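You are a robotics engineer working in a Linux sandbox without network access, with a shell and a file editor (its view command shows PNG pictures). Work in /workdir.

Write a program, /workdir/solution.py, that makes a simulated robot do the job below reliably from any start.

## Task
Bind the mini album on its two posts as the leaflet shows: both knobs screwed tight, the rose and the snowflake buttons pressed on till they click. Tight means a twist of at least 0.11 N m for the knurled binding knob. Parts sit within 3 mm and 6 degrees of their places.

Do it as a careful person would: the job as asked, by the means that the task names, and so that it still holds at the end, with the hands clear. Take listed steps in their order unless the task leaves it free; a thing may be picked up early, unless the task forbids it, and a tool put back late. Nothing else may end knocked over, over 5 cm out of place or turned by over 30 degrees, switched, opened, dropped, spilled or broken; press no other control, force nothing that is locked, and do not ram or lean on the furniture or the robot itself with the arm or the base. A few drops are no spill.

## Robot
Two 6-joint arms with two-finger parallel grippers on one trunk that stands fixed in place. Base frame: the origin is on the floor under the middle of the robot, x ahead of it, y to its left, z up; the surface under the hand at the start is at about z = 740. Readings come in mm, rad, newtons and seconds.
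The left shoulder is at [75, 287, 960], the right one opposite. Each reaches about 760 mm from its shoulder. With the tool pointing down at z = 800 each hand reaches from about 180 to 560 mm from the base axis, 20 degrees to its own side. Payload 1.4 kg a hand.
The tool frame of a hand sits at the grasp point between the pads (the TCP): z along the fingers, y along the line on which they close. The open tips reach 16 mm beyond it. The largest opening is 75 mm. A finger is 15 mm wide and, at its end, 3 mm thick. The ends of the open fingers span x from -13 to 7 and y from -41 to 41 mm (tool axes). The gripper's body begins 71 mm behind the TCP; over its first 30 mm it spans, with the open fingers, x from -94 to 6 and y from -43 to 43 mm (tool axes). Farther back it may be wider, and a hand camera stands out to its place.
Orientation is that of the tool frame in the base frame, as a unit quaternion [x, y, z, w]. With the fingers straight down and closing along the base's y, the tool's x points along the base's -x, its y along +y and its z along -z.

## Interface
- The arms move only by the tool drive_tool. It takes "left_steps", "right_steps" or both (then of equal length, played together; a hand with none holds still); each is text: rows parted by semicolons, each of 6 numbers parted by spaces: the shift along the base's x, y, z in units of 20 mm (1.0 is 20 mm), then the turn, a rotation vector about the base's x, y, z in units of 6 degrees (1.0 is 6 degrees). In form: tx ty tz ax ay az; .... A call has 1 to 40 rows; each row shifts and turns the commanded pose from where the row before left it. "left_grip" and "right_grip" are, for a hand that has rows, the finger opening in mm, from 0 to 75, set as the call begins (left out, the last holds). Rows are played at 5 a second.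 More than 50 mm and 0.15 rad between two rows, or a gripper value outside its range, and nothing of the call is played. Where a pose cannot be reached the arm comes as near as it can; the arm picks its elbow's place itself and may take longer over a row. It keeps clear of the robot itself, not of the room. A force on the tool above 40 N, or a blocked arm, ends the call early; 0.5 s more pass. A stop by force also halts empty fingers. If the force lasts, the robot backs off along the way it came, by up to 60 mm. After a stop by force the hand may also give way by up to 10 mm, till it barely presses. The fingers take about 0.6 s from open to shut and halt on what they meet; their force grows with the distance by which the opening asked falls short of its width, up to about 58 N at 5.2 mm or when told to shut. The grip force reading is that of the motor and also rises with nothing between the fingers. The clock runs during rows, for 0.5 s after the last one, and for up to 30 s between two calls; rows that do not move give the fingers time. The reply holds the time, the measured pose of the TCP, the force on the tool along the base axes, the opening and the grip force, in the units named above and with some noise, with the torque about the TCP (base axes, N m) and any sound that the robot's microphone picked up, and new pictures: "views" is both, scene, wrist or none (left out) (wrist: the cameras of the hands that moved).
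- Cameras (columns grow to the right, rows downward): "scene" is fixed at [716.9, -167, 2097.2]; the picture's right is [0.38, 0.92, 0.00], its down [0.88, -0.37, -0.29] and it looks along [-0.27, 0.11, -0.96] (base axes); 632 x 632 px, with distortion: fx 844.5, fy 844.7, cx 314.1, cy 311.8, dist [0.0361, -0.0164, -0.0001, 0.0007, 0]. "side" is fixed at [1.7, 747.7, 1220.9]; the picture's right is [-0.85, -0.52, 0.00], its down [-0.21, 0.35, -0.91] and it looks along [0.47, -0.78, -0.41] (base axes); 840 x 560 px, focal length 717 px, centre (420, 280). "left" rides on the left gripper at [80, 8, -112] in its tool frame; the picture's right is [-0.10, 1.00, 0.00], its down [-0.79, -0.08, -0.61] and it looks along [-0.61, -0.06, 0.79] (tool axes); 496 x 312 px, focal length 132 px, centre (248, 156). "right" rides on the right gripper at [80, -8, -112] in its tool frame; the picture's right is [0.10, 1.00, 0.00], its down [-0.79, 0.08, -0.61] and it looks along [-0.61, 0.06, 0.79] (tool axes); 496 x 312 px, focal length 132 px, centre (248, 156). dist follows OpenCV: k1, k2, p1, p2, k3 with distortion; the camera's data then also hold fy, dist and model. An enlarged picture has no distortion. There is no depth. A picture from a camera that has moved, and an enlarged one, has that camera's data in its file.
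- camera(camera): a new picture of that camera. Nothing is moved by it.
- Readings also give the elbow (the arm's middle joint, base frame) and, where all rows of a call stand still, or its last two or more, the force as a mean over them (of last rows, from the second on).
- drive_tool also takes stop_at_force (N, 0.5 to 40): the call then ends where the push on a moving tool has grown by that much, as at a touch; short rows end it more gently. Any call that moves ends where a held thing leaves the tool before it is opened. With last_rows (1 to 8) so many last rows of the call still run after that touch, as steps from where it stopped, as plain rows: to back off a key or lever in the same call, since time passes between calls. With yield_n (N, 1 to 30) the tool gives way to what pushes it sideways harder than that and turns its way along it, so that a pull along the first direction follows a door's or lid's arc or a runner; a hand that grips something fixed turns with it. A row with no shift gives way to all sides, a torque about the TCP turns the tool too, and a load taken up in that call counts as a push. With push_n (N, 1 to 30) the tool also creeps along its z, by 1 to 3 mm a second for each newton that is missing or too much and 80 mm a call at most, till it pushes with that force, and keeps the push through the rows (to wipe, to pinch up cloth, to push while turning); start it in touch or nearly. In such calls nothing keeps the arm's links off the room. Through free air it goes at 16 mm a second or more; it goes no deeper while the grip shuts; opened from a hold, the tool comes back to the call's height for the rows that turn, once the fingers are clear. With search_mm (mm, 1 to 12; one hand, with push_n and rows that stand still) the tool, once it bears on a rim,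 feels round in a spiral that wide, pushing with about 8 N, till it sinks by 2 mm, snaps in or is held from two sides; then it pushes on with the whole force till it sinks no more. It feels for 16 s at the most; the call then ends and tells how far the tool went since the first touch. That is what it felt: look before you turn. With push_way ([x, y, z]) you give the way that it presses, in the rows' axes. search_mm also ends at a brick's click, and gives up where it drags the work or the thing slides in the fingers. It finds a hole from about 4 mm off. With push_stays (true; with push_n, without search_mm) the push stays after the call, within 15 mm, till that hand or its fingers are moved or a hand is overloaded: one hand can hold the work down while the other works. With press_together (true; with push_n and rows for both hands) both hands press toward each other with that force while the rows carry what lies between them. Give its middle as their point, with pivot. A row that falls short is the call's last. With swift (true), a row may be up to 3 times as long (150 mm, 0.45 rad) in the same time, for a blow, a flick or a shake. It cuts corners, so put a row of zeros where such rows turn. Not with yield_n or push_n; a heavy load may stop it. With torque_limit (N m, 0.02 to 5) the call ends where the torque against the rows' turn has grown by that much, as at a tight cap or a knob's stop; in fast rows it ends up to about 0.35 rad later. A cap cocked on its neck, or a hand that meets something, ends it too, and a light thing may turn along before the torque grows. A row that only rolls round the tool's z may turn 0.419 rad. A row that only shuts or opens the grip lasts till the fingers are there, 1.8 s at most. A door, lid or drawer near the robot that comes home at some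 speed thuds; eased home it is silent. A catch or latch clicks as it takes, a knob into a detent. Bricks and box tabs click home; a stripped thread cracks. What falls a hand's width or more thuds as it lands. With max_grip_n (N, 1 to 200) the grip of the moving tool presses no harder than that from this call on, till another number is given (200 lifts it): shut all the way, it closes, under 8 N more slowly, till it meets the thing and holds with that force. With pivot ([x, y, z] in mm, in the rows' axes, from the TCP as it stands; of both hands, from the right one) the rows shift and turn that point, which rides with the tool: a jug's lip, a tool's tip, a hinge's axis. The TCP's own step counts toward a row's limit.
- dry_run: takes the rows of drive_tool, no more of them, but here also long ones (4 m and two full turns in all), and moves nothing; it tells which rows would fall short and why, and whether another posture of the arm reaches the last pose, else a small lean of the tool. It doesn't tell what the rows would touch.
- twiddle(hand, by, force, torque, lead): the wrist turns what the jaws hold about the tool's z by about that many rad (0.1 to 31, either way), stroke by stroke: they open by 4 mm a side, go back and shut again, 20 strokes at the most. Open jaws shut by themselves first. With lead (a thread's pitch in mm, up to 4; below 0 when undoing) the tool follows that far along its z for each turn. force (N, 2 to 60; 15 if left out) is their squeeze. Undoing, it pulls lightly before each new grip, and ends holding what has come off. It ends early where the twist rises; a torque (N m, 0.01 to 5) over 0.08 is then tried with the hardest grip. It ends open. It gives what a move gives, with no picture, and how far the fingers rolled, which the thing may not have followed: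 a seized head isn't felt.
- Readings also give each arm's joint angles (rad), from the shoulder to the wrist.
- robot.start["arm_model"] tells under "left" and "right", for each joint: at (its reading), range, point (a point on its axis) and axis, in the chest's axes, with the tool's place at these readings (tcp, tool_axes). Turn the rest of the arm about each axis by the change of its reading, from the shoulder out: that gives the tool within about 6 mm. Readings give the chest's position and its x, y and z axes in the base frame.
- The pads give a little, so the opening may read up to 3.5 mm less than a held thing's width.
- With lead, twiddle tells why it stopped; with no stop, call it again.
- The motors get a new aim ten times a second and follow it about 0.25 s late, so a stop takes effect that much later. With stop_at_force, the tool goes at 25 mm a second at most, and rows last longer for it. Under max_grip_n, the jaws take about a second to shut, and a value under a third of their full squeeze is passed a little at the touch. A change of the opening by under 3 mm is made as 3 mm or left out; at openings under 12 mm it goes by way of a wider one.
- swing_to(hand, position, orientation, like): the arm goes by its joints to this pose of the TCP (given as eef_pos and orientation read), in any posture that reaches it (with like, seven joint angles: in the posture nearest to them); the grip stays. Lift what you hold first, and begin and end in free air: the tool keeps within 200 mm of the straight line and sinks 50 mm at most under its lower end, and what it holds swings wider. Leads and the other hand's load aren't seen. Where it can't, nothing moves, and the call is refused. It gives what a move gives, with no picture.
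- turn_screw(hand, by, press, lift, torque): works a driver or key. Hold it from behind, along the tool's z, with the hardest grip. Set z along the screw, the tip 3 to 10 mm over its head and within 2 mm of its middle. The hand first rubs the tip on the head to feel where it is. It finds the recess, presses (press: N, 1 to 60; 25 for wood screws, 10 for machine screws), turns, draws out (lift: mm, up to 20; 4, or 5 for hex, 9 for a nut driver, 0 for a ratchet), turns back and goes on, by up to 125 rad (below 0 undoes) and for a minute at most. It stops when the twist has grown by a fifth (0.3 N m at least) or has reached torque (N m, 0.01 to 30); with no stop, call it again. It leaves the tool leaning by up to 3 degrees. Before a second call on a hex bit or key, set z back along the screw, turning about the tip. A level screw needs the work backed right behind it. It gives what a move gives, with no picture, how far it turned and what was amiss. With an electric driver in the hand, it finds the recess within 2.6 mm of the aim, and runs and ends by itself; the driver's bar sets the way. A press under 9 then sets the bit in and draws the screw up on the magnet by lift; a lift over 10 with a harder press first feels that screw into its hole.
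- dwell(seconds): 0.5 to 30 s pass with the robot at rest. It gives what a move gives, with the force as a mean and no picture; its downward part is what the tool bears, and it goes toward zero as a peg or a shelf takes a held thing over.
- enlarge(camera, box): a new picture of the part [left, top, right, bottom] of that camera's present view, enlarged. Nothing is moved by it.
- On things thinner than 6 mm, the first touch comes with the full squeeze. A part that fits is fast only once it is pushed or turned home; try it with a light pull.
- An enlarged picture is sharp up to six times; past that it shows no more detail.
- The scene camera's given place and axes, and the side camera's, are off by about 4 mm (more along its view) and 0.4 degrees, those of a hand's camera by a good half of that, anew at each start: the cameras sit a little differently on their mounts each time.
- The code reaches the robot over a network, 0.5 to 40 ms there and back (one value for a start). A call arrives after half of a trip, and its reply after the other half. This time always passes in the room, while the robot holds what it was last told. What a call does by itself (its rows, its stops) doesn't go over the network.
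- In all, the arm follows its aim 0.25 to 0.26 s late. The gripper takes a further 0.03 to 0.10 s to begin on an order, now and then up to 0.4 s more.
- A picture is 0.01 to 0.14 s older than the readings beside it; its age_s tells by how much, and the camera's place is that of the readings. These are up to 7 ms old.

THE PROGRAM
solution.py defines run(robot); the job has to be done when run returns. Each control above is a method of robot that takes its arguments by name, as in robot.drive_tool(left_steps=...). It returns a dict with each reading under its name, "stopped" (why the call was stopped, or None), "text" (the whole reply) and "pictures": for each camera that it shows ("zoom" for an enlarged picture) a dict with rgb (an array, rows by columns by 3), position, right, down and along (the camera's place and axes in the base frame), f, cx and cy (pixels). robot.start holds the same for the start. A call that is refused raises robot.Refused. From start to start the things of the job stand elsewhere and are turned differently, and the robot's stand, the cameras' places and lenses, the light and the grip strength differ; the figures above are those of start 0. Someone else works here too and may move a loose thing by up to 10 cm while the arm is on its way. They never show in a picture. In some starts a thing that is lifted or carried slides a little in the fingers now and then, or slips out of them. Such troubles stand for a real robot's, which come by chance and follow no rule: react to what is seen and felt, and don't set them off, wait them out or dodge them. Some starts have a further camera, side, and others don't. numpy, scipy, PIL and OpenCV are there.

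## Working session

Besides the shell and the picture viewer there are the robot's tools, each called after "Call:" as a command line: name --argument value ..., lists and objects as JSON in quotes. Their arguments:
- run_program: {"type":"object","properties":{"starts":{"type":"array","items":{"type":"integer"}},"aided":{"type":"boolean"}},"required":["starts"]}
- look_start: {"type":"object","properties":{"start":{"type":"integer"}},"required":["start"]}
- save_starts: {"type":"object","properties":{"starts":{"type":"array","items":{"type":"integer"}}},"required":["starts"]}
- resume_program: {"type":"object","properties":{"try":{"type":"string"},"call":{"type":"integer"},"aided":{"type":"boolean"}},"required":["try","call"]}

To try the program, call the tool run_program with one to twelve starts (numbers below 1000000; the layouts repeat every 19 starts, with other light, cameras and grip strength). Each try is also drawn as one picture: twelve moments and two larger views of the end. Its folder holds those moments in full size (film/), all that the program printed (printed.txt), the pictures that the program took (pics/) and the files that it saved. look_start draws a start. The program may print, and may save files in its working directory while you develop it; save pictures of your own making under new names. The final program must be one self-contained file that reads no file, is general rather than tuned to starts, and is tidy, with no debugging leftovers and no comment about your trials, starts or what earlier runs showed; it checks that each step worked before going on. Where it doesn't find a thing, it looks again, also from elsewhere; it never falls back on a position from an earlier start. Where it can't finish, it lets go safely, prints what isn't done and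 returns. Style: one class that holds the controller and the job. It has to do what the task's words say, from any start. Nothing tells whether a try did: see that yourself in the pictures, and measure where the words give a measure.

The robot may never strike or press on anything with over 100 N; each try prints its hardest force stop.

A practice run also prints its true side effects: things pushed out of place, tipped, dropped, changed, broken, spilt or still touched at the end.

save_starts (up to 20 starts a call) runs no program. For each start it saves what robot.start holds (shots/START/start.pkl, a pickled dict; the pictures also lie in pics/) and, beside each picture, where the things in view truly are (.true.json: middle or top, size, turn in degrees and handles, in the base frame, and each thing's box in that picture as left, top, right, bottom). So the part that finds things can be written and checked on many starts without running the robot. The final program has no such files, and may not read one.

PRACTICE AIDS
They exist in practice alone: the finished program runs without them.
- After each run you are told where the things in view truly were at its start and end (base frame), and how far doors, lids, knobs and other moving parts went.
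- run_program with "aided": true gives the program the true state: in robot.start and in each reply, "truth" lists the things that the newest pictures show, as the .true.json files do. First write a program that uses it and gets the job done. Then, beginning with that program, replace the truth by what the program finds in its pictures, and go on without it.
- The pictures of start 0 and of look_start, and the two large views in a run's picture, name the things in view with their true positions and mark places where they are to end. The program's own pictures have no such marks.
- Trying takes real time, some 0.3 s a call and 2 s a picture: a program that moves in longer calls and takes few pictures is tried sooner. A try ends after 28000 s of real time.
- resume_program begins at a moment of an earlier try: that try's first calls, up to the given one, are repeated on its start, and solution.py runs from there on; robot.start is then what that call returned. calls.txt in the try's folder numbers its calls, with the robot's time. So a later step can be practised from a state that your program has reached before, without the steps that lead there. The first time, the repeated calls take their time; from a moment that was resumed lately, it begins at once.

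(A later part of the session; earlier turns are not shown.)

```bash
cd /workdir && cat src/c_parts.py src/c_top.py src/c_ugrips.py
```

```text
# ---------------------------------------------------------------- the things of the job
# Each part's frame has its origin under its middle, x towards the bound edge and y along it.

TABLE, RAILS = 740.0, 752.0
SHEETS = ['purple', 'spacer', 'teal', 'spacer', 'white', 'spacer', 'red', 'spacer', 'green', 'spacer', 'cover']
POSTS = np.array([(20.5, 36, 45), (20.5, -36, 45)])
LEDGE = 36.7  # where the posts' thread ends in a small step
TABS = {'purple': -40, 'teal': -20, 'white': 0, 'red': 20, 'green': 40}
HOLES = {'spacer': 0, 'cover': 17, **dict.fromkeys(TABS, 17)}
COVER = frame((3.5, 0, 33.8))  # the front cover's place in the jig's frame
# The round parts in their order, each with the tip of its post or stud in the front cover's frame.
SEATS = [('knob', (17, 36, 11.2)), ('knob', (17, -36, 11.2)),
         ('rose', (-7, 0, 7)), ('button', (-13, 37, 7)), ('button', (-13, -37, 7))]
ROUND = {'knob': (9, 11.3), 'button': (7.9, 8), 'rose': (12, 12)}
TIGHT = .22  # N m; twice what the knobs need
# The patch of colour that marks a round part: its radius and height, gold (1) or blue (-1), and its contrast.
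PATCHES = {'knob': (9, 5, 1, .7), 'button': (7.5, 3, -1, .15), 'rose': (2.8, 11.5, 1, .3)}
# How a sheet may lie other than thought: higher by so much, and tilted about its x and its y.
SLANTS = [(0, 0, 0), (-12, 0, 0), (7, 0, 0), (-5, .11, 0), (-5, -.11, 0), (-5, 0, .22), (-5, 0, -.22), (3, 0, .14), (3, 0, -.14)]
# How the colour changes from a sheet's face to whatever lies beside it.
FACES = {'purple': (0, .7, -.7), 'teal': (.8, -.4, -.4), 'white': DARKER, 'red': (-.7, .7, 0), 'green': (.7, -.7, 0),
         'cover': YELLOWER}
# Colours against the table's, as the logarithms of red over green, of blue over green, and of green.
TINTS = {'purple': (.2, .6, -.6), 'teal': (-.7, .1, -.05), 'white': (-.03, .03, .25), 'red': (.75, .15, -.8),
         'green': (-.4, -.28, -.27), 'cover': (-.12, .44, -.66), 'jig': (-.1, .4, -.66), 'spacer': (.26, -.28, -.55),
         'knob': (.17, -.6), 'button': (-.11, .07), 'rose': (.01, -.04)}
AREA = np.array([(170, 790), (-480, 480)])  # where things are looked for, in x and in y


def jig_model(stack=0.0):
    rows = [rectangle(-49.6, 49.6, -79.5, 79.5, -1.2, cut=4, drop=10.1, change=BLUER, weight=.4)]
    for s in (1, -1):
        bracket = s * np.array([(31.5, 40), (37.03, 40), (37.03, 63.53), (-37.03, 63.53), (-37.03, 40), (-31.5, 40)])
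        rows += [chain(bracket, 3, cut=.7, drop=3, change=LIGHTER, step=2),
                 edge((30.45 * s, -38 * s, 2.5), (30.45 * s, 38 * s, 2.5), change=YELLOWER),
                 rod(20.5, 36 * s, stack + 6, 37, 2.2, change=BLUER, weight=.4),
                 ring(0, 71.9 * s, -.1, 3.1, change=YELLOWER)]
    return np.vstack(rows)


def sheet_model(kind):
    if kind == 'spacer':
        return np.vstack([rectangle(-8, 8, -55, 55, 4, cut=2, drop=drop, step=2, weight=.6) for drop in (0, 4)]
                         + [ring(0, y, 4, 2.82, weight=1.5) for y in (36, -36)])
    face = FACES[kind]
    rim = np.vstack([rectangle(-25, 25, -55, 55, 2.5, cut=4, drop=2.5, weight=.5),
                     rectangle(-25, 25, -55, 55, 2.5, cut=4, change=face)])
    holes = [ring(17, y, 2.5, 2.85, change=np.negative(face), weight=1.5) for y in (36, -36)]
    if kind == 'cover':
        return np.vstack([rim, *holes])
    y = TABS[kind]
    rim = rim[(rim[:, 0] > -24) | (np.abs(rim[:, 1] - y) > 11)]
    tab = edge((-32, y + 7, 2.5), (-32, y - 7, 2.5), change=face, step=2)
    pad = rectangle(-21, 5, -44, 44, 6.5, change=ANY if kind == 'white' else DARKER, weight=.6)
    return np.vstack([rim, tab, pad, *holes])


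def round_model(kind):
    """The edges of a round part that a camera on its -x side sees."""
    radius, height = ROUND[kind]
    change = BLUER if kind == 'knob' else ANY
    foot = ring(0, 0, 0, radius, 64, change=change)
    rows = [foot[foot[:, 0] < -1]]
    if kind == 'rose':
        tip = ring(0, 0, 13.9, 1.6, 20, change=BLUER)
        rows += [tip[tip[:, 0] > 0], *(rod(0, 0, z, z + 1, 1.75 + .55 * (13.9 - z), BLUER) for z in (11.5, 12.2, 12.9))]
    else:
        top = ring(0, 0, height, radius, 48, change=change, weight=.3 if kind == 'knob' else 1)
        rows += [top[top[:, 0] > 0] if kind == 'knob' else top, rod(0, 0, .5, height, radius, change, step=1)]
    return np.vstack(rows)


def top_model():
    """The front cover on the posts, with its studs."""
    rows = [rectangle(-25, 25, -55, 55, 2.4, cut=4, change=YELLOWER)]
    rows += [rod(x, y, 3.4, 6.3, 1.9, BLUER, 1.5, .7) for _, (x, y, _) in SEATS[2:]]
    rows += [rod(17, y, 4, 9.5, 2.15, BLUER, .7, 1) for y in (36, -36)]
    return np.vstack(rows)


def finger_model(width):
    """Outline of both fingertips in the tool's frame."""
    half, rows = width / 2 + .1, []
    corners = np.array([(-22.5, half, -2), (-6.7, half, 16), (4.4, half, 16), (4.4, half + 2.7, 16), (4.4, half + 6.3, -4)])
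    for a, b in zip(corners, corners[1:]):
        cut = (b - a) / size(b - a) / 2
        rows += [edge(a + cut, b - cut, change=LIGHTER, step=1),
                 edge((b - cut) * (1, -1, 1), (a + cut) * (1, -1, 1), change=LIGHTER, step=1)]
    return np.vstack(rows)


# A finger in two convex pieces, from its inner face outwards.
FINGER = [np.array([(x, y, z) for z, back, front, thick in slices for x in (back, front) for y in (0, thick)])
          for slices in (((16, -6.7, 4.4, 2.7), (-8, -28, 5, 7.5)), ((-8, -28, 5, 7.5), (-72, -85, 7, 32)))]
FINGER_CORNER = np.array([4.4, 0, 16])


# ---------------------------------------------------------------- finding things in the top view


def new_view(rgb, eye):
    """A top view, with its edges and its colours against the table's."""
    table = np.median(rgb[120:380, 200:760][rgb[120:380, 200:760].any(2)], 0)
    tint = np.log((cv2.GaussianBlur(rgb, (0, 0), .7) + 12) / (table + 12)).astype(np.float32)
    tint[..., ::2] -= tint[..., 1:2]
    return SimpleNamespace(rgb=rgb, eye=eye, tint=tint[..., (0, 2, 1)], edges=edge_field(rgb))


def under(view, cell, z):
    """The x and y of what a cell of the top view shows, if that is at the height z."""
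    seen = np.r_[AREA[:, 0] + cell, RAILS]
    return (seen + (view.eye - seen) * (z - RAILS) / (view.eye[2] - RAILS))[:2]


def find_flat(view, kind, yaws, count, least):
    """Up to `count` places of the jig or of a kind of sheet, told by outline and colour."""
    model = jig_model() if kind == 'jig' else sheet_model(kind)
    model = model[model[:, 7] == 0]
    spread = (.07, .07, .13) if kind == 'white' else (.16, .16, .25)
    likeness = np.exp(-(((view.tint - TINTS[kind]) / spread) ** 2).sum(2) / 2).astype(np.float32)
    radius = int(np.linalg.norm(model[:, :2], axis=1).max()) + 9
    field = np.pad(np.dstack([view.edges, likeness]), ((radius, radius), (radius, radius), (0, 0)))
    grid, half = np.mgrid[-radius:radius + 1, -radius:radius + 1], {'jig': (30, 57), 'spacer': (8, 55)}.get(kind, (25, 55))
    score, best = np.zeros((2, *likeness.shape), np.float32)
    for yaw in yaws:
        x, y = np.einsum('ji,jmn->imn', rot([0, 0, yaw])[:2, :2], grid)
        beyond = np.maximum(np.abs(x) - half[0], np.abs(y) - half[1])
        face, around = (beyond < -1) & ((x > 7) | (np.abs(y) > 46) | (kind not in TABS)), (beyond > 2) & (beyond < 8)
        template = np.dstack([edge_template(model[:, :3], np.cross(model[:, 3:6], (0, 0, 1)), model[:, 11], yaw, radius),
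                              face / face.sum() - around / around.sum()]).astype(np.float32)
        match = cv2.matchTemplate(field, template, cv2.TM_CCORR)
        best[match > score], score = yaw, np.maximum(score, match)
    return [lying(*under(view, cell, RAILS + 2), RAILS, best[cell])
            for cell in peaks(score, 30, count) if score[cell] > least]


def find_round(view, kind, count, least):
    """Up to `count` places of a kind of round part, told by its patch of colour, its rim and the bare ground around it."""
    radius, height, sign, contrast = PATCHES[kind]
    plain = (np.abs(view.tint) < (.09, .09, .6)).all(2) & (np.linalg.norm(view.edges, axis=2) < .2)
    plain = cv2.morphologyEx(plain.astype(np.uint8), cv2.MORPH_OPEN, np.ones((7, 7), np.uint8))
    _, labels, stats, _ = cv2.connectedComponentsWithStats(plain)
    bare = ((stats[labels, cv2.CC_STAT_AREA] > 4000) & (plain > 0)).astype(np.float32)
    reach = np.hypot(*np.mgrid[-26:27, -26:27]) - ROUND[kind][0]
    around = ((reach > 6) & (reach < 14)).astype(np.float32)
    rims = np.vstack([ring(0, 0, 0, r, 48) for r in ((5, 7, 9, 11) if kind == 'rose' else (ROUND[kind][0],))])
    template = edge_template(rims[:, :3], rims[:, :3], rims[:, 11], 0, 13)
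    rim = cv2.matchTemplate(np.pad(view.edges, ((13, 13), (13, 13), (0, 0))), template, cv2.TM_CCORR)
    patch = np.tanh(patchiness(sign * (view.tint[..., 0] - view.tint[..., 1]), radius) / contrast)
    hue = np.linalg.norm(cv2.GaussianBlur(view.tint, (0, 0), ROUND[kind][0] / 2)[..., :2] - TINTS[kind], axis=2)
    score = (np.maximum(patch, 0) * np.maximum(rim, 0) * np.exp(-(hue / (.12 + contrast / 3)) ** 4)
             * np.minimum(cv2.filter2D(bare, -1, around / around.sum()) * 2.5, 1))
    return [frame((*under(view, cell, TABLE + max(height, 6)), TABLE))
            for cell in peaks(score, 18, count) if score[cell] > least]


# ---------------------------------------------------------------- the arms

JOINTS = [0, 1, 3, 4, 5, 6]
FRICTION = np.array([6, 14, 11, 11, 8, 8]) / 1000
STIFFNESS = np.array([80, 80, 80, 10, 10, 10]) * 1000  # N mm a radian
PLAY = np.array([2.7, 1.4, 1.1, .4, 1.2, .3]) / 1000
# Doubt about what the readings hide: the stand, joint zeros, sag, play, the tool's seat, and a local rest.
DOUBT = np.r_[[15] * 3, [.008] * 3, [.05] * 6, [.02] * 6, [.001] * 6, [1.5] * 3, [.004] * 3, .5, .5, .6, [.0015] * 3]
# Shifts of the aim, one for each try at a hole, against errors that looking doesn't show.
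TRIALS = [(0, 0), (0, 0), (0, 1), (0, -1), (0, 0), (1, 0), (-1, 0), (0, 2), (0, -2), (1, 1), (-1, -1), (1, -1), (-1, 1)] * 2
FINGERS_DOWN = np.diag([-1., 1, -1, 1])
CLEAR = 822.0  # the height at which the fingertips travel
# Places out of the scene camera's way for the left hand, as x, y, z and heading; the right one's are mirrored.
ASIDE = [(150, 490, 980, .9), (230, 250, 1020, 0), (40, 500, 1000, 1.3)]
CALIBRATION_VIEWS = [(-20, 30, 75, 20, 0), (-45, 40, 70, 0, 15), (0, 30, 62, 30, -15), (-10, 0, 70, 10, -5),
                     (-10, 0, 110, 25, 20)]


def grip_pose(side, alpha, beta=0.0, at=(0, 0, -4)):
    """The tool in a part's frame, closing along x and leant by alpha to its camera's side and by beta backwards.

    The fingers' lowest corners are as deep as `at`, and their faces are centred on it.
    """
    lean = turn(y=-beta) @ turn(x=-alpha * side) @ turn(z=-side * np.pi / 2) @ FINGERS_DOWN
    return frame(np.add(at, (0, side * (7.5 - 8.6 * alpha), 0))) @ lean @ frame(-FINGER_CORNER)


def round_grip(side, alpha):
    """The tool in the frame of a round part, with the fingertips level with its foot and the camera on its -x side."""
    return turn(z=side * np.pi / 2) @ grip_pose(side, alpha, at=(0, 0, 0))


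def sheet_grip(part, side, alpha, beta, stack):
    """A grip across a sheet, or None if what lies under it, or the stack, is in the way.

    Leant far back, the hand takes a page between its near edge and its pad, with the far finger on the page.
    `release` is the height of the holes at which the near finger comes down on what lies below.
    """
    spacer, sine = part.kind == 'spacer', np.sin(beta)
    by_pad = beta > .15 and part.kind in TABS
    near = -8 if spacer else -32 if part.kind == 'white' else -25
    far, top = (8, 4) if spacer else (5, 6.5) if by_pad else (25, 2.5)
    width = (far - near) * np.cos(beta) + top * sine
    room = top + part.pose[2, 3] - part.floor - (width + 5) * sine
    overlap = min(room, 4 if by_pad else top + (4 if beta < .06 and part.kind in TABS else 1.5))
    drop = overlap - top + width * sine
    release = stack + max(drop + (4 if spacer else -4 if stack > 3 else 0), 1.5)
    if overlap < min(3, top) - .5 or release > POSTS[0, 2] - 5:
        return None
    at = (far + overlap * np.tan(beta) - width / 2 * np.cos(beta), {'teal': 4, 'red': -4}.get(part.kind, 0),
          top - overlap - width / 2 * sine)
    return SimpleNamespace(pose=grip_pose(side, alpha, beta, at), width=width, release=release, by_pad=by_pad,
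                           press=2.5 if by_pad or overlap == room else 0, leans=(alpha, beta),
                           approach=frame(np.array([-np.tan(beta), 0, 1]) * (drop + 7 * sine + 14)))


def new_part(kind, pose, floor=TABLE):
    if kind in ROUND:
        radius, height = ROUND[kind]
        solids = [np.vstack([ring(0, 0, z, radius + .5)[:, :3] for z in (0, height + 2)])]
    elif kind == 'spacer':
        solids = [block(-8, 8, -55, 55, 0, 4)]
    else:
        solids = [block(-25, 25, -55, 55, 0, 2.5), block(-21, 5, -44, 44, 0, 6.5)]
        if kind in TABS:
            solids.append(block(-32, -25, TABS[kind] - 9.5, TABS[kind] + 9.5, 0, 2.5))
    return SimpleNamespace(kind=kind, pose=pose, floor=floor, solids=solids)


class Stuck(Exception):
    """The job can't go on."""


class Lost(Exception):
    """A part isn't where it was thought to be."""
```

```bash
cd /workdir && cat src/d_arm.py
```

```text
class AlbumBinder:
    """Controller and job. The world frame is the base frame as the scene camera sees it."""

    def __init__(self, robot):
        self.robot = robot
        self.reading, self.scene = robot.start, robot.start['pictures']['scene']
        self.left, self.right = self.new_arm('left', 1), self.new_arm('right', -1)
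        self.jig, self.stack, self.snaps = None, 2.5, 0
        self.todo = SHEETS + [kind for kind, _ in SEATS]
        self.loose, self.fitted, self.racks = [], [], []

    def trace(self, *what):
        pass

    # ------------------------------------------------------------ kinematics

    def new_arm(self, name, side):
        start = self.robot.start
        model, chest = start['arm_model'][name], frame(start['chest position'])
        axes = np.array(model['axis'])[JOINTS]
        tool_axes = Rotation.from_matrix(np.array(model['tool_axes']).T).as_matrix()
        arm = SimpleNamespace(
            name=name, side=side, zero=np.array(model['at'])[JOINTS], range=np.array(model['range'])[JOINTS],
            points=put(chest, np.array(model['point'])[JOINTS]), axes=axes / np.linalg.norm(axes, axis=1)[:, None],
            home=chest @ frame(model['tcp'], tool_axes), play=np.zeros(6), way=np.zeros(6), grip=75.0,
            held=None, part=None,
            hidden=np.r_[np.zeros(18), -PLAY, np.zeros(12)], doubt=np.diag(DOUBT ** 2), looked_from=None,
            lag=np.c_[np.zeros(6), FRICTION, np.zeros(6)], lag_doubt=np.array([np.diag([.008, .002, .008]) ** 2] * 6))
        arm.q, arm.command = arm.zero.copy(), arm.home.copy()
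        arm.picture = start['pictures'][name]
        arm.mount = inv(arm.home) @ camera_pose(arm.picture)
        return arm

    @staticmethod
    def linkage(arm, q):
        """Tool pose that the motors read at q, its Jacobian, and the lever of the hand's weight on each joint."""
        R, t, axes, points = np.eye(3), np.zeros(3), np.zeros((6, 3)), np.zeros((6, 3))
        for i in range(6):
            axes[i], points[i] = R @ arm.axes[i], R @ arm.points[i] + t
            R = R @ rot(arm.axes[i] * (q[i] - arm.zero[i]))
            t = points[i] - R @ arm.points[i]
        T = frame(t, R) @ arm.home
        lever = np.cross(axes, put(T, (-44, 0, -140)) - points)[:, 2] / 400
        return T, np.vstack([np.cross(axes, T[:3, 3] - points).T, axes.T]), lever

    def true_tool(self, arm, q, play):
        """Where the tool truly is at motor angles q, with the Jacobians by q and by the hidden errors."""
        stand, zero, sag, slack, seat, rest = arm.hidden.reshape(6, 6)
        lever = self.linkage(arm, q)[2]
        T, J, _ = self.linkage(arm, q + zero + sag * lever + slack * play)
        swing = T[:3, 3] - arm.points[0]
        T = moved(T @ twist(seat + rest), np.r_[stand[:3] + np.cross(stand[3:], swing), stand[3:]])
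        by_stand, by_seat = np.eye(6), np.kron(np.eye(2), T[:3, :3])
        by_stand[:3, 3:] = -skew(swing)
        return T, J, np.hstack([by_stand, J, J * lever, J * play, by_seat, by_seat])

    def tool(self, arm):
        return self.true_tool(arm, arm.q, arm.play)[0]

    def solve(self, arm, target, q, play=None):
        """Motor angles near q for a true pose, or for a read pose if no play is given; and the miss in mm."""
        weight = np.array([1, 1, 1, 200, 200, 200.])
        for _ in range(40):
            T, J = (self.linkage(arm, q) if play is None else self.true_tool(arm, q, play))[:2]
            error, J = gap(T, target) * weight, J * weight[:, None]
            if size(error) < .02:
                break
            step = np.linalg.solve(J.T @ J + (4 + 3 * size(error)) * np.eye(6), J.T @ error)
            q = np.clip(q + step / max(1, np.abs(step).max() / .4), arm.range[:, 0] + .03, arm.range[:, 1] - .03)
        return q, size(error)

    def elbow(self, arm, *poses):
        """The least bend of the elbow over these poses; zero if one is out of reach."""
        q = np.array([np.arctan2(300 - arm.side * poses[0][1, 3], poses[0][0, 3] - 60), .8, 1.3, .9, 1.4, -1.])
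        bends = []
        for T in poses:
            q, miss = self.solve(arm, T, q, np.zeros(6))
            if miss > .5:
                return 0
            bends.append(q[2])
        return min(bends)

    def note(self, reply):
        """Takes in a reply: the motor angles that best suit both the joint and the pose readings."""
        self.reading = reply
        self.snaps += any(sound in str(reply.get('heard')) for sound in ('snap', 'click'))
        weight = np.array([5, 5, 5, 1000, 1000, 1000.])
        for arm in (self.left, self.right):
            q = self.read(arm, 'joint angles')[JOINTS]
            T, J, _ = self.linkage(arm, q)
            pose = frame(self.read(arm, 'eef_pos'), Rotation.from_quat(self.read(arm, 'orientation')).as_matrix())
            J = J * weight[:, None]
            q += np.linalg.solve(J.T @ J + 1e6 * np.eye(6), J.T @ (weight * gap(T, pose)))
            arm.play = np.clip(arm.play + np.where(np.abs(q - arm.q) > .001, q - arm.q, 0) / .0027, -1, 1)
            arm.q = q
        return reply

    def read(self, arm, what):
        return np.array(self.reading[f'{arm.name}_{what}'])

    # ------------------------------------------------------------ motion

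    def send(self, arm, commands, grip=None, **options):
        """Plays commanded motor angles, five a second; None stands still."""
        rows, last = [], arm.command
        for q in commands:
            T = last if q is None else self.linkage(arm, q)[0]
            step = gap(last, T)
            count = int(max(size(step[:3]) / 48, size(step[3:]) / .145) / (3 if options.get('swift') else 1)) + 1
            rows += [np.r_[step[:3] / 20, np.degrees(step[3:]) / 6] / count] * count
            last = T
        if grip is not None:
            arm.grip = options[arm.name + '_grip'] = float(np.clip(grip, 0, 75))
        for first in range(0, len(rows), 40):
            options[arm.name + '_steps'] = ';'.join(' '.join(f'{v:.6f}' for v in row) for row in rows[first:first + 40])
            reply = self.note(self.robot.drive_tool(**options))
            if reply['stopped']:
                arm.command = self.linkage(arm, arm.q)[0]
                return reply['stopped']
        arm.command = last
        return None

    def lead(self, arm, q, way):
        """How far the command must lie ahead of q, against friction and weight, when the joints move that way."""
        return (arm.lag * np.c_[np.ones(6), way, self.linkage(arm, q)[2]]).sum(1)

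    def learn_lag(self, arm, command, way):
        """Learns from how far the joints have stayed behind, unless that is so far that something holds them."""
        _, J, lever = self.linkage(arm, arm.q)
        features, scatter = np.c_[np.ones(6), way, lever], np.linalg.norm(np.linalg.pinv(J)[:, :3], axis=1)
        surprise = command - arm.q - (arm.lag * features).sum(1)
        usual = .025 + 2 * scatter + 3 * np.sqrt(np.einsum('ji,jik,jk->j', features, arm.lag_doubt, features))
        if (np.abs(surprise) > usual + arm.lag[:, 1] * (way == 0)).any():
            return
        for j in np.flatnonzero(np.abs(way) == 1):
            f, P = features[j], arm.lag_doubt[j] + np.diag([.0007 ** 2, 0, 0])
            gain = P @ f / (f @ P @ f + .003 ** 2 + scatter[j] ** 2)
            arm.lag[j] += gain * np.clip(surprise[j], -.012, .012)
            arm.lag_doubt[j] = P - np.outer(gain, f @ P)

    def follow(self, arm, poses, grip=None, free=True, wait=False, **options):
        """Leads the tool through true poses, one each fifth of a second; with `wait`, once the fingers have moved."""
        q, way, went = arm.q, arm.way, np.zeros(6)
        commands = [None] * wait
        for T in poses:
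            ahead = self.solve(arm, T, q, way)[0]
            way = np.clip(way + (ahead - q) / .004, -1, 1)
            went = np.where(went * (ahead - q) < 0, 0, went) + ahead - q
            q = ahead
            commands.append(q + self.lead(arm, q, way))
        stopped = self.send(arm, commands + commands[-1:], grip, **options)
        arm.way = way
        if free and not stopped:
            self.learn_lag(arm, commands[-1], np.where(np.abs(went) > .025, way, 0))
        return stopped

    def glide(self, arm, *targets, speed=200, **options):
        """Straight moves through the targets, eased at both ends."""
        corners = [self.tool(arm), *targets]
        legs = [gap(a, b) for a, b in zip(corners, corners[1:])]
        ends = np.cumsum([0] + [max(size(leg[:3]), 250 * size(leg[3:]), 1e-3) for leg in legs])
        count = int(ends[-1] / speed * 5 * 1.4) + 4
        poses = []
        for t in np.arange(1, count + 1) / count:
            s = ends[-1] * t * t * (3 - 2 * t)
            i = min(np.searchsorted(ends, s, 'right'), len(legs)) - 1
            poses.append(moved(corners[i], legs[i] * (s - ends[i]) / (ends[i + 1] - ends[i])))
        return self.follow(arm, poses, **options)

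    def hold_still(self, arm, rows=1, **options):
        return self.send(arm, [None] * rows, **options)

    def unload(self, arm):
        """Commands the arm to where it is, so that it presses on nothing."""
        arm.way = np.zeros(6)
        self.send(arm, [arm.q + self.lead(arm, arm.q, arm.way)] * 2)

    def swing_onto(self, arm, point, goal, joints):
        """Motor angles that take `point` (a pose in the tool's frame) to the goal when only these joints move.

        The shoulder alone answers for the height, two more joints for the place, a fourth for the heading.
        """
        q, play = arm.q.copy(), arm.play.copy()
        play[1], rows = 1, {1: [2], 3: [0, 1, 2], 4: [0, 1, 2, 5]}[len(joints)]
        for _ in range(3):
            T, J, _ = self.true_tool(arm, q, play)
            J[:3] -= skew(T[:3, :3] @ point[:3, 3]) @ J[3:]
            miss = gap(T @ point, goal)
            q[joints] += np.linalg.solve(J[rows][:, joints], miss[rows])
        return q, miss, J

    def aim(self, arm, point, goal, spread=0, height=6, tolerance=.55):
        """Sets the wrist so that lowering the shoulder alone takes `point` onto the goal.

        The joints stick and slip by a millimetre or so; those that are off are backed off and eased in again.
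        """
        posture = self.solve(arm, raised(goal, height) @ inv(point), arm.q, arm.play)[0]
        trim, count = np.zeros(6), np.zeros(6)
        for attempt in range(9):
            miss = self.swing_onto(arm, point, goal, [1])[1]
            above = (self.tool(arm) @ point)[2, 3] - goal[2, 3]
            error = max(size(miss[:2]), spread * abs(miss[5]))
            if error < tolerance + .07 * attempt and 1.5 < above < height + 5 or error > 6 and attempt > 2:
                break
            q, _, J = self.swing_onto(arm, point, goal, [1, 3, 4, 5] if spread else [1, 3, 4])
            q[1] += height / J[2, 1]
            effect = np.abs(q - arm.q) * (np.linalg.norm(J[:2] - np.outer(J[:2, 1], J[2]) / J[2, 1], axis=0)
                                          + spread * np.abs(J[5]))
            moving = effect > min(.6 * tolerance, .99 * effect.max())
            moving[1] = not 3 < above < height + 4
            way = np.where(J[2] > 0, -1, 1) * moving
            q = np.where(moving, q - (way - arm.play) * arm.hidden[18:24], np.clip(arm.q, posture - .008, posture + .008))
            command, back = q + self.lead(arm, q, way) + trim * moving, way * (2 * arm.lag[:, 1] + .014)
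            self.send(arm, [command - back * share for share in (1, 1, .6, .3, .12, .04, 0, 0)])
            arm.play[moving], arm.way = way[moving], way * 1.0
            count += moving
            trim += np.clip(q - arm.q, -.008, .008) * moving / (count + 1.5)
            self.trace('aim', arm, dict(miss=miss, above=above, off=(arm.q - q) * 1e3, moving=moving))
        return self.swing_onto(arm, point, goal, [1])[1]

    def dip(self, arm, point, goal, depth):
        """Lowers the shoulder alone, towards `depth` under the goal; gives the height reached over the goal."""
        start, end = arm.q, self.swing_onto(arm, point, raised(goal, -depth), [1])[0]
        arm.way = np.eye(6)[1]
        steps = [start + (end - start) * share for share in (.3, .65, 1, 1)]
        self.send(arm, [q + self.lead(arm, q, arm.way) for q in steps])
        return (self.tool(arm) @ point)[2, 3] - goal[2, 3]

    # ------------------------------------------------------------ looking with a hand camera

    def zoom(self, arm, points, margin=8):
        """Enlarged picture of the hand camera around points given in its frame."""
        uv = pixels(arm.picture, np.asarray(points))
        full = np.array(arm.picture['rgb'].shape[1::-1])
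        half = full / 2 * np.clip(((np.ptp(uv, axis=0) + 2 * margin) / full).max(), 1 / 6, 1)
        middle = np.clip((uv.min(0) + uv.max(0)) / 2, half, full - half)
        box = [int(round(v)) for v in (*(middle - half), *(middle + half))]
        return self.robot.enlarge(camera=arm.name, box=box)['pictures']['zoom']

    def twice(self, look, *what):
        """A picture taken while a joint still slips misleads, so a look that fails is repeated at rest."""
        if look(*what):
            return True
        self.note(self.robot.dwell(seconds=.5))
        return look(*what)

    def camera(self, arm):
        return self.tool(arm) @ arm.mount

    def finger_solids(self, arm):
        width = float(self.read(arm, 'width'))
        return [put(inv(arm.mount), (piece + (0, width / 2, 0)) * (1, side, 1)) for piece in FINGER for side in (1, -1)]

    def age_calibration(self, arm):
        """The local rest of the calibration holds only near the place where it was seen."""
        here = self.linkage(arm, arm.q)[0]
        way = gap(here, here if arm.looked_from is None else arm.looked_from)
        keep = np.r_[np.ones(30), [np.exp(-(3 + size(way[:3]) + 200 * size(way[3:])) / 80)] * 6]
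        arm.hidden *= keep
        arm.doubt = arm.doubt * np.outer(keep, keep) + np.diag((1 - keep ** 2) * DOUBT ** 2)
        arm.looked_from = here

    def sight_jacobian(self, arm, seen):
        """World pose of a thing seen at `seen`, and how the hidden errors move it in its own axes."""
        T, _, H = self.true_tool(arm, arm.q, arm.play)
        world = T @ arm.mount @ seen
        carry = np.eye(6)
        carry[:3, 3:] = -skew(world[:3, 3] - T[:3, 3])
        return world, np.kron(np.eye(2), world[:3, :3].T) @ carry @ H

    def calibrate(self, arm, fit, known, free=()):
        """Corrects the hidden errors by a thing seen whose pose is known, but for the `free` components."""
        noise = np.linalg.inv(fit.info + 1e-6 * np.eye(6)) + np.diag([.1] * 3 + [.0008] * 3) ** 2
        used = [i for i in range(6) if i not in free]
        before = arm.hidden.copy()
        for _ in range(3):
            world, H = self.sight_jacobian(arm, fit.T)
            target = lying(*world[:2, 3], known[2, 3], heading(world)) if free else known
            H = H[used]
            gain = arm.doubt @ H.T @ np.linalg.inv(H @ arm.doubt @ H.T + noise[np.ix_(used, used)])
            arm.hidden = before + gain @ (untwist(inv(world) @ target)[used] + H @ (arm.hidden - before))
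        arm.doubt = arm.doubt - gain @ H @ arm.doubt
```

```bash
cd /workdir && cat src/e_sheets.py
```

```text
    def centre_fingers(self, arm):
        """Finds the open fingertips in the hand camera, which tells how the camera truly sits."""
        T, width = inv(arm.mount), float(self.read(arm, 'width'))
        pic = self.zoom(arm, put(T, block(-10, 5, -width / 2 - 8, width / 2 + 8, -15, 18)), 3)
        fit = best_fit(pic, finger_model(width), T, [(x, y, 0) for x in (-3, 0, 3) for y in (-3, 0, 3)],
                       prior=np.diag([1e-3] * 3 + [1e6] * 3), reaches=(12, 8, 5, 3, 2))
        self.trace('fingers', arm, pic, fit, T)
        if fit.share > .75:
            arm.mount = inv(fit.T)
        return fit.share > .75

    def obstacles(self, arm):
        """What hides things from the hand camera: the fingers, what they hold, and the stack on the jig."""
        solids = self.finger_solids(arm)
        if arm.held is not None:
            solids += [put(inv(arm.mount) @ arm.held, solid) for solid in arm.part.solids]
        return solids

    def look_at_jig(self, arm, lost=False):
        """Corrects the arm's calibration by a look at the jig."""
        self.age_calibration(arm)
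        model, T = jig_model(self.stack), inv(self.camera(arm)) @ self.jig
        pic = self.zoom(arm, put(T, block(-50, 50, -80, 80, 0, 0)), 25 if lost else 6)
        stack = [put(T, block(-29, 29, -55, 55, 2.5, self.stack + 4))] * (self.stack > 3)
        hidden = shade(pic, self.obstacles(arm) + stack)
        leans = ((0, 0), (.09, 0), (-.09, 0), (0, .09), (0, -.09)) if lost else ((0, 0),)
        guesses = [inv(arm.mount) @ turn(x, y) @ arm.mount @ T @ frame((0, 0, z))
                   for x, y in leans for z in ((0, -8, 8) if lost else (0, -4, 4))]
        span, yaws = (40, np.arange(-3, 4) * .05) if lost else (10, (-.02, 0, .02))
        found = [search_edges(pic, model, guess, 2, span, yaws, 2 if lost else 1, hidden) for guess in guesses]
        starts = [T] + [pose for _, pose in sorted(found, key=lambda item: -item[0])[:3]]
        fit = max((fit_edges(pic, model, start, hidden=hidden, reaches=(8, 5, 3, 2, 2)) for start in starts),
                  key=lambda fit: fit.score)
        self.trace('jig', arm, pic, fit, T, hidden)
        seen = fit.share > .7 and fit.score > 30
        if seen:
            self.calibrate(arm, fit, self.jig)
        return seen

    def lean_for(self, arm, place, alpha, heights=(0,), bend=.7):
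        """The least forward lean with which the hand gets to these heights over a place."""
        for beta in np.radians(np.arange(0, 50, 2)):
            G = grip_pose(arm.side, alpha, beta)
            if self.elbow(arm, *[raised(place, h) @ G for h in heights]) > bend:
                break
        return G

    def calibrate_on_jig(self, arm):
        centred, seen = False, 0
        for x, y, z, alpha, yaw in CALIBRATION_VIEWS * 2:
            place = self.jig @ lying(x, y * arm.side, z, np.radians(yaw) * arm.side)
            self.glide(arm, place @ self.lean_for(arm, place, np.radians(alpha)), grip=75)
            centred = centred or self.centre_fingers(arm)
            seen += self.twice(self.look_at_jig, arm, seen < 3)
            if seen == len(CALIBRATION_VIEWS):
                break
        self.rest(arm)
        if seen < 3:
            raise Stuck(f'the {arm.name} hand camera does not find the jig')

    def look_at_sheet(self, arm, part, span):
        """Finds a sheet within `span` of where it is thought to be: on a rack, on the table or aslant."""
        self.age_calibration(arm)
        model, T = sheet_model(part.kind), inv(self.camera(arm)) @ part.pose
        pic = self.zoom(arm, put(T, np.vstack(part.solids)), 3 + span * .7)
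        hidden, fits = shade(pic, self.finger_solids(arm)), []
        for z, x, y in SLANTS if span > 10 else SLANTS[:1]:
            start = search_edges(pic, model, T @ frame((0, 0, z)) @ turn(x, y), 2.5, span, np.arange(-4, 5) * .03,
                                 hidden=hidden)[1]
            fits.append(best_fit(pic, model, start, [(0, y, 0) for y in (-2.5, 0, 2.5)], hidden=hidden,
                                 prior=np.diag([.01] * 3 + [1000] * 2 + [10])))
            if fits[-1].share > .85:
                break
        fit = max(fits, key=lambda fit: fit.score)
        self.trace(part.kind, arm, pic, fit, T, hidden)
        if fit.share < .6:
            return False
        seen = self.camera(arm) @ fit.T
        level = TABLE if seen[2, 3] < (TABLE + RAILS) / 2 else RAILS
        if abs(seen[2, 3] - level) < 5 and tilt(seen) < .04 and (part.floor < RAILS or level == TABLE):
            self.calibrate(arm, fit, frame((0, 0, level)), (0, 1, 5))
            seen = self.camera(arm) @ fit.T
            part.pose, part.floor = lying(*seen[:2, 3], level, heading(seen)), min(part.floor, level)
        else:
            part.pose, part.floor = seen, seen[2, 3]
        return True

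    def look_at_held(self, arm, afresh=False):
        """Finds how the held sheet sits in the fingers. Its distance is told well only against the bare table."""
        model, T = sheet_model(arm.part.kind), inv(arm.mount) @ arm.held
        pic = self.zoom(arm, put(T, np.vstack(arm.part.solids)), 6)
        hidden, prior = shade(pic, self.finger_solids(arm)), np.diag([.01] * 3 + [100, 100, 100])
        sight = inv(T)[:3, 3] / size(T[:3, 3])
        prior[:3, :3] += np.outer(sight, sight) * (.5 if afresh else 100)
        if arm.part.kind == 'spacer':
            prior[4, 4] = 1e6
        starts = [T @ frame((0, y, z)) for y, z in ((0, 0), (-2, 2), (2, -2), (-2, -2), (2, 2), (0, 5), (0, -5))]
        starts += [T @ turn(x, y) for x, y in ((.08, 0), (-.08, 0), (0, -.15), (0, -.3)) if prior[4, 4] < 1e3 or not y]
        fits = [fit_edges(pic, model, start, prior, hidden=hidden, mean=T) for start in starts]
        fit = max(fits, key=lambda fit: fit.score + 2 * (fit is fits[0]))
        self.trace('held', arm, pic, fit, T, hidden)
        if fit.share > .7:
            arm.held = arm.mount @ fit.T
        return fit.share > .7

    def hover(self, arm, part, height, grip):
        """Travels to where the hand camera sees a part well."""
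        place = lying(*part.pose[:3, 3], heading(part.pose))
        view = raised(place, height) @ self.lean_for(arm, place, .3, [height])
        self.travel(arm, view, grip=grip)

    def travel(self, arm, target, **options):
        """Goes over the posts' height and keeps in front of the leaflet, which stands behind the jig."""
        first, last = [raised(T, max(0, CLEAR - put(T, FINGER_CORNER)[2])) for T in (self.tool(arm), target)]
        corners, lane = [first, last], self.jig[0, 3] + 60
        if abs(first[1, 3] - last[1, 3]) > 60:
            corners[1:1] = [frame((min(0, lane - T[0, 3]), 0, 0)) @ T for T in (first, last) if T[0, 3] > lane]
        return self.glide(arm, *corners, target, **options)

    def rest(self, arm):
        target = frame((300, 290 * arm.side, 900)) @ grip_pose(arm.side, .26)
        if size((target - self.tool(arm))[:3, 3]) > 40:
            self.travel(arm, target, speed=300)

    def make_way(self, arm):
        """Takes the other hand out of this one's way."""
        self.rest(self.right if arm is self.left else self.left)

    def settle(self, arm, target, tolerance=1.5, **options):
        """Goes to a pose nearby, and corrects until the tool is over it."""
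        aim = target
        for _ in range(4):
            self.glide(arm, aim, speed=60, **options)
            miss = gap(self.tool(arm), target)
            if size(miss[:2]) < tolerance:
                break
            aim = frame(miss[:3] / 2) @ aim

    def holds(self, arm, width, tolerance=8):
        return abs(self.read(arm, 'width') + 1.1 - width) < tolerance

    def check_hold(self, arm, width):
        if not self.holds(arm, width):
            raise Lost

    def camera_clear(self, arm, tool):
        """Whether the hand camera stays above the album and whatever stands beside the work."""
        camera = (tool @ arm.mount)[:3, 3]
        over_jig = (np.abs(put(inv(self.jig), camera)[:2]) < (65, 90)).all()
        return camera[2] > (830 if over_jig else 820 if abs(camera[1]) > 300 else 795)

    # ------------------------------------------------------------ pages, spacers and cover

    def plan_sheet_grip(self, arm, part, onto=None):
        """The most upright grip that reaches the sheet, and the posts or another place, with the elbow well bent."""
        best, options = None, []
        for alpha, beta in product((20, 25, 30, 35), (0, 3, 6, 8, 12, 16, 20, 24)):
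            grip = sheet_grip(part, arm.side, np.radians(alpha), np.radians(beta), 0 if onto else self.stack)
            if grip:
                grip.cost = ((alpha - 20) / 8) ** 2 + beta / 4 + 2 * grip.by_pad
                options.append(grip)
        over = onto.pose if onto else self.jig @ frame(POSTS.mean(0) + (-HOLES[part.kind], 0, 8))
        for grip in sorted(options, key=lambda grip: grip.cost):
            taking = part.pose @ grip.pose
            if best and grip.cost > best.cost or not self.camera_clear(arm, taking):
                continue
            bends = self.elbow(arm, taking, raised(taking, 20)), self.elbow(arm, over @ grip.pose)
            grip.cost += 50 * max(0, .8 - bends[0]) ** 2 + 50 * max(0, (.8 if onto else 1.15) - bends[1]) ** 2
            grip.bends = bends
            if min(bends) > .45 and (not best or grip.cost < best.cost):
                best = grip
        return best

    def plan_fetch(self, part):
        """The arm and the grip for a sheet, and the place to move it to first if no grip reaches the posts."""
        arms = sorted((self.left, self.right), key=lambda arm: -arm.side * (part.pose - self.jig)[1, 3])
        plans = []
        for arm in arms:
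            grip = self.plan_sheet_grip(arm, part)
            plans += [(arm, grip, None)] * bool(grip)
            if grip and grip.cost < 7:
                break
        if plans:
            return min(plans, key=lambda plan: plan[1].cost)
        for place in self.vacant_places(part):
            if any(self.plan_sheet_grip(arm, place) for arm in arms):
                for arm in arms:
                    grip = self.plan_sheet_grip(arm, part, place)
                    if grip:
                        return arm, grip, place
        raise Stuck(f'the {part.kind} sheet is out of reach')

    def vacant_places(self, part):
        """The empty places on the racks that suit a sheet, with those nearest to the jig first."""
        places = [new_part(part.kind, place.pose, place.floor) for place in self.racks
                  if (place.kind == 'spacer') == (part.kind == 'spacer')
                  and all(size((place.pose - other.pose)[:2, 3]) > 35 for other in self.loose if other is not part)]
        return sorted(places, key=lambda place: size((place.pose - self.jig)[:2, 3]))

    def take_sheet(self, arm, part, grip):
        """Picks a sheet up; False if it lies otherwise than the grip was planned for, or the grip went wrong."""
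        planned = part.pose
        self.hover(arm, part, 55, grip.width + 14)
        if not self.twice(self.look_at_sheet, arm, part, 20):
            raise Lost
        if abs((part.pose - planned)[2, 3]) > 2 or abs(tilt(part.pose) - tilt(planned)) > .04:
            return False
        self.glide(arm, part.pose @ grip.approach @ grip.pose)
        if not self.twice(self.look_at_sheet, arm, part, 6):
            raise Lost
        self.settle(arm, part.pose @ grip.approach @ grip.pose, 2)
        target = part.pose @ grip.pose
        self.glide(arm, raised(target, -grip.press), speed=60, free=False)
        self.trace('down', arm, dict(miss=gap(target, self.tool(arm))))
        if (self.tool(arm) - target)[2, 3] < 4:
            self.hold_still(arm, 3, grip=0, max_grip_n=32)
        self.trace('shut', arm, dict(miss=gap(target, self.tool(arm)), w=self.read(arm, 'width') - grip.width))
        if not self.holds(arm, grip.width, 2):
            self.let_go(arm, 35)
            return False
        held = inv(self.tool(arm)) @ part.pose
        arm.part, arm.held = part, frame((0, inv(grip.pose)[1, 3] - held[1, 3], 0)) @ held
        self.glide(arm, raised(self.tool(arm), 30), speed=100)
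        self.check_hold(arm, grip.width)
        self.look_at_held(arm, afresh=True)
        return True

    def set_down(self, arm, place):
        """Puts what the hand holds down at a place."""
        part = arm.part
        self.travel(arm, raised(place.pose, 20) @ inv(arm.held))
        self.glide(arm, raised(place.pose, -1) @ inv(arm.held), speed=60, free=False)
        self.let_go(arm, 35)
        part.pose, part.floor = place.pose, place.floor

    def thread_sheet(self, arm, grip):
        """Puts the held sheet's holes over the posts and takes it down as far as it goes."""
        holes, depth = frame((HOLES[arm.part.kind], 0, 0)), POSTS[0, 2] - grip.release
        tips = self.jig @ frame(POSTS.mean(0))

        def over(height, x=0):
            return frame((x, 0, height)) @ tips @ inv(arm.held @ holes)

        def height():
            return (self.tool(arm) @ arm.held @ holes - tips)[2, 3]

        self.travel(arm, over(16))
        for shift in TRIALS:
            self.check_hold(arm, grip.width)
            self.look_at_held(arm)
            self.glide(arm, over(7), speed=60)
            if not self.twice(self.look_at_jig, arm):
                self.look_at_jig(arm, lost=True)
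            goal = frame((*shift, 0)) @ tips
            miss = self.aim(arm, arm.held @ holes, goal, spread=36)
            z = self.dip(arm, arm.held @ holes, goal, 6)
            self.trace('dip', arm, dict(miss=miss, at=(self.tool(arm) @ arm.held @ holes - goal)[:2, 3], z=z))
            if z < -2 and self.holds(arm, grip.width):
                for level, x in ((-11, -2), (-17, 1), (-depth, 0)):
                    self.glide(arm, over(max(level, -depth), x), speed=40, free=False)
                    self.trace('deeper', arm, dict(offset=(self.tool(arm) @ arm.held @ holes - tips)[:3, 3], z=height()))
                    if height() > level + 5.5 or level <= -depth:
                        break
                if height() < (-4 if depth < 12 else -5.5):
                    return True
            self.glide(arm, over(14), speed=60, free=False)
        return False

    def let_go(self, arm, rise):
        """Takes the load off the arm, opens the fingers and lifts the hand."""
        here = self.tool(arm)
        self.unload(arm)
        self.hold_still(arm, 2, grip=self.read(arm, 'width') + 11)
        arm.held = arm.part = None
        self.glide(arm, raised(here, rise), speed=100, free=False)

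    def press_down(self, arm, thickness):
        """Pushes the top sheet down the posts with the shut fingertips, as it may hang where the thread ends."""
        spot, tip = self.jig @ frame((23, 0, 0)), frame(FINGER_CORNER)
        lean = self.lean_for(arm, spot, .4, (self.stack, 55), 1.1)[:3, :3]
        passed = (self.stack + LEDGE) / 2 + thickness - 1

        def over(height, shift=(0, 0)):
            return spot @ frame((*shift, height), lean) @ inv(tip)

        def height():
            return (self.tool(arm) @ tip - spot)[2, 3]

        self.glide(arm, over(54), speed=100, grip=0)
        for shift in np.array([(-3, 0), (0, 3), (0, -3), (2, 0)] * 3):
            self.settle(arm, over(50))
            for drag in (shift, -shift / 2):
                self.glide(arm, over(LEDGE + thickness - 8, drag), speed=40, free=False)
                self.trace('tamp', arm, dict(offset=(self.tool(arm) @ tip - spot)[:3, 3]))
                if height() < LEDGE + thickness - 4.5:
                    self.glide(arm, over(self.stack + thickness - 3), speed=60, free=False)
                    self.trace('tamped', arm, dict(z=height() - self.stack - thickness))
                if height() < passed:
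                    self.glide(arm, over(60), speed=100, free=False)
                    return True
        self.glide(arm, over(60), speed=100, free=False)
        return thickness + self.stack > LEDGE - 2

    def bind_sheet(self, kind):
        """One attempt at putting the next sheet of this kind onto the posts."""
        part = max(self.located(kind), key=lambda part: part.pose[0, 3])
        arm, grip, place = self.plan_fetch(part)
        self.trace('plan', arm, dict(leans=np.degrees(grip.leans), cost=grip.cost, bends=grip.bends, relay=bool(place)))
        self.make_way(arm)
        if not self.take_sheet(arm, part, grip):
            return False
        if place or not self.thread_sheet(arm, grip):
            self.check_hold(arm, grip.width)
            self.set_down(arm, place or part)
            return False
        self.let_go(arm, max(10, self.jig[2, 3] + 62 - self.tool(arm)[2, 3]))
        thickness = 4 if kind == 'spacer' else 2.3
        if not self.press_down(arm, thickness):
            raise Stuck(f'the {kind} sheet hangs on the posts')
        self.stack += thickness
        self.loose = [other for other in self.loose if other is not part]
        self.trace('seated', arm, part)
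        return True
```

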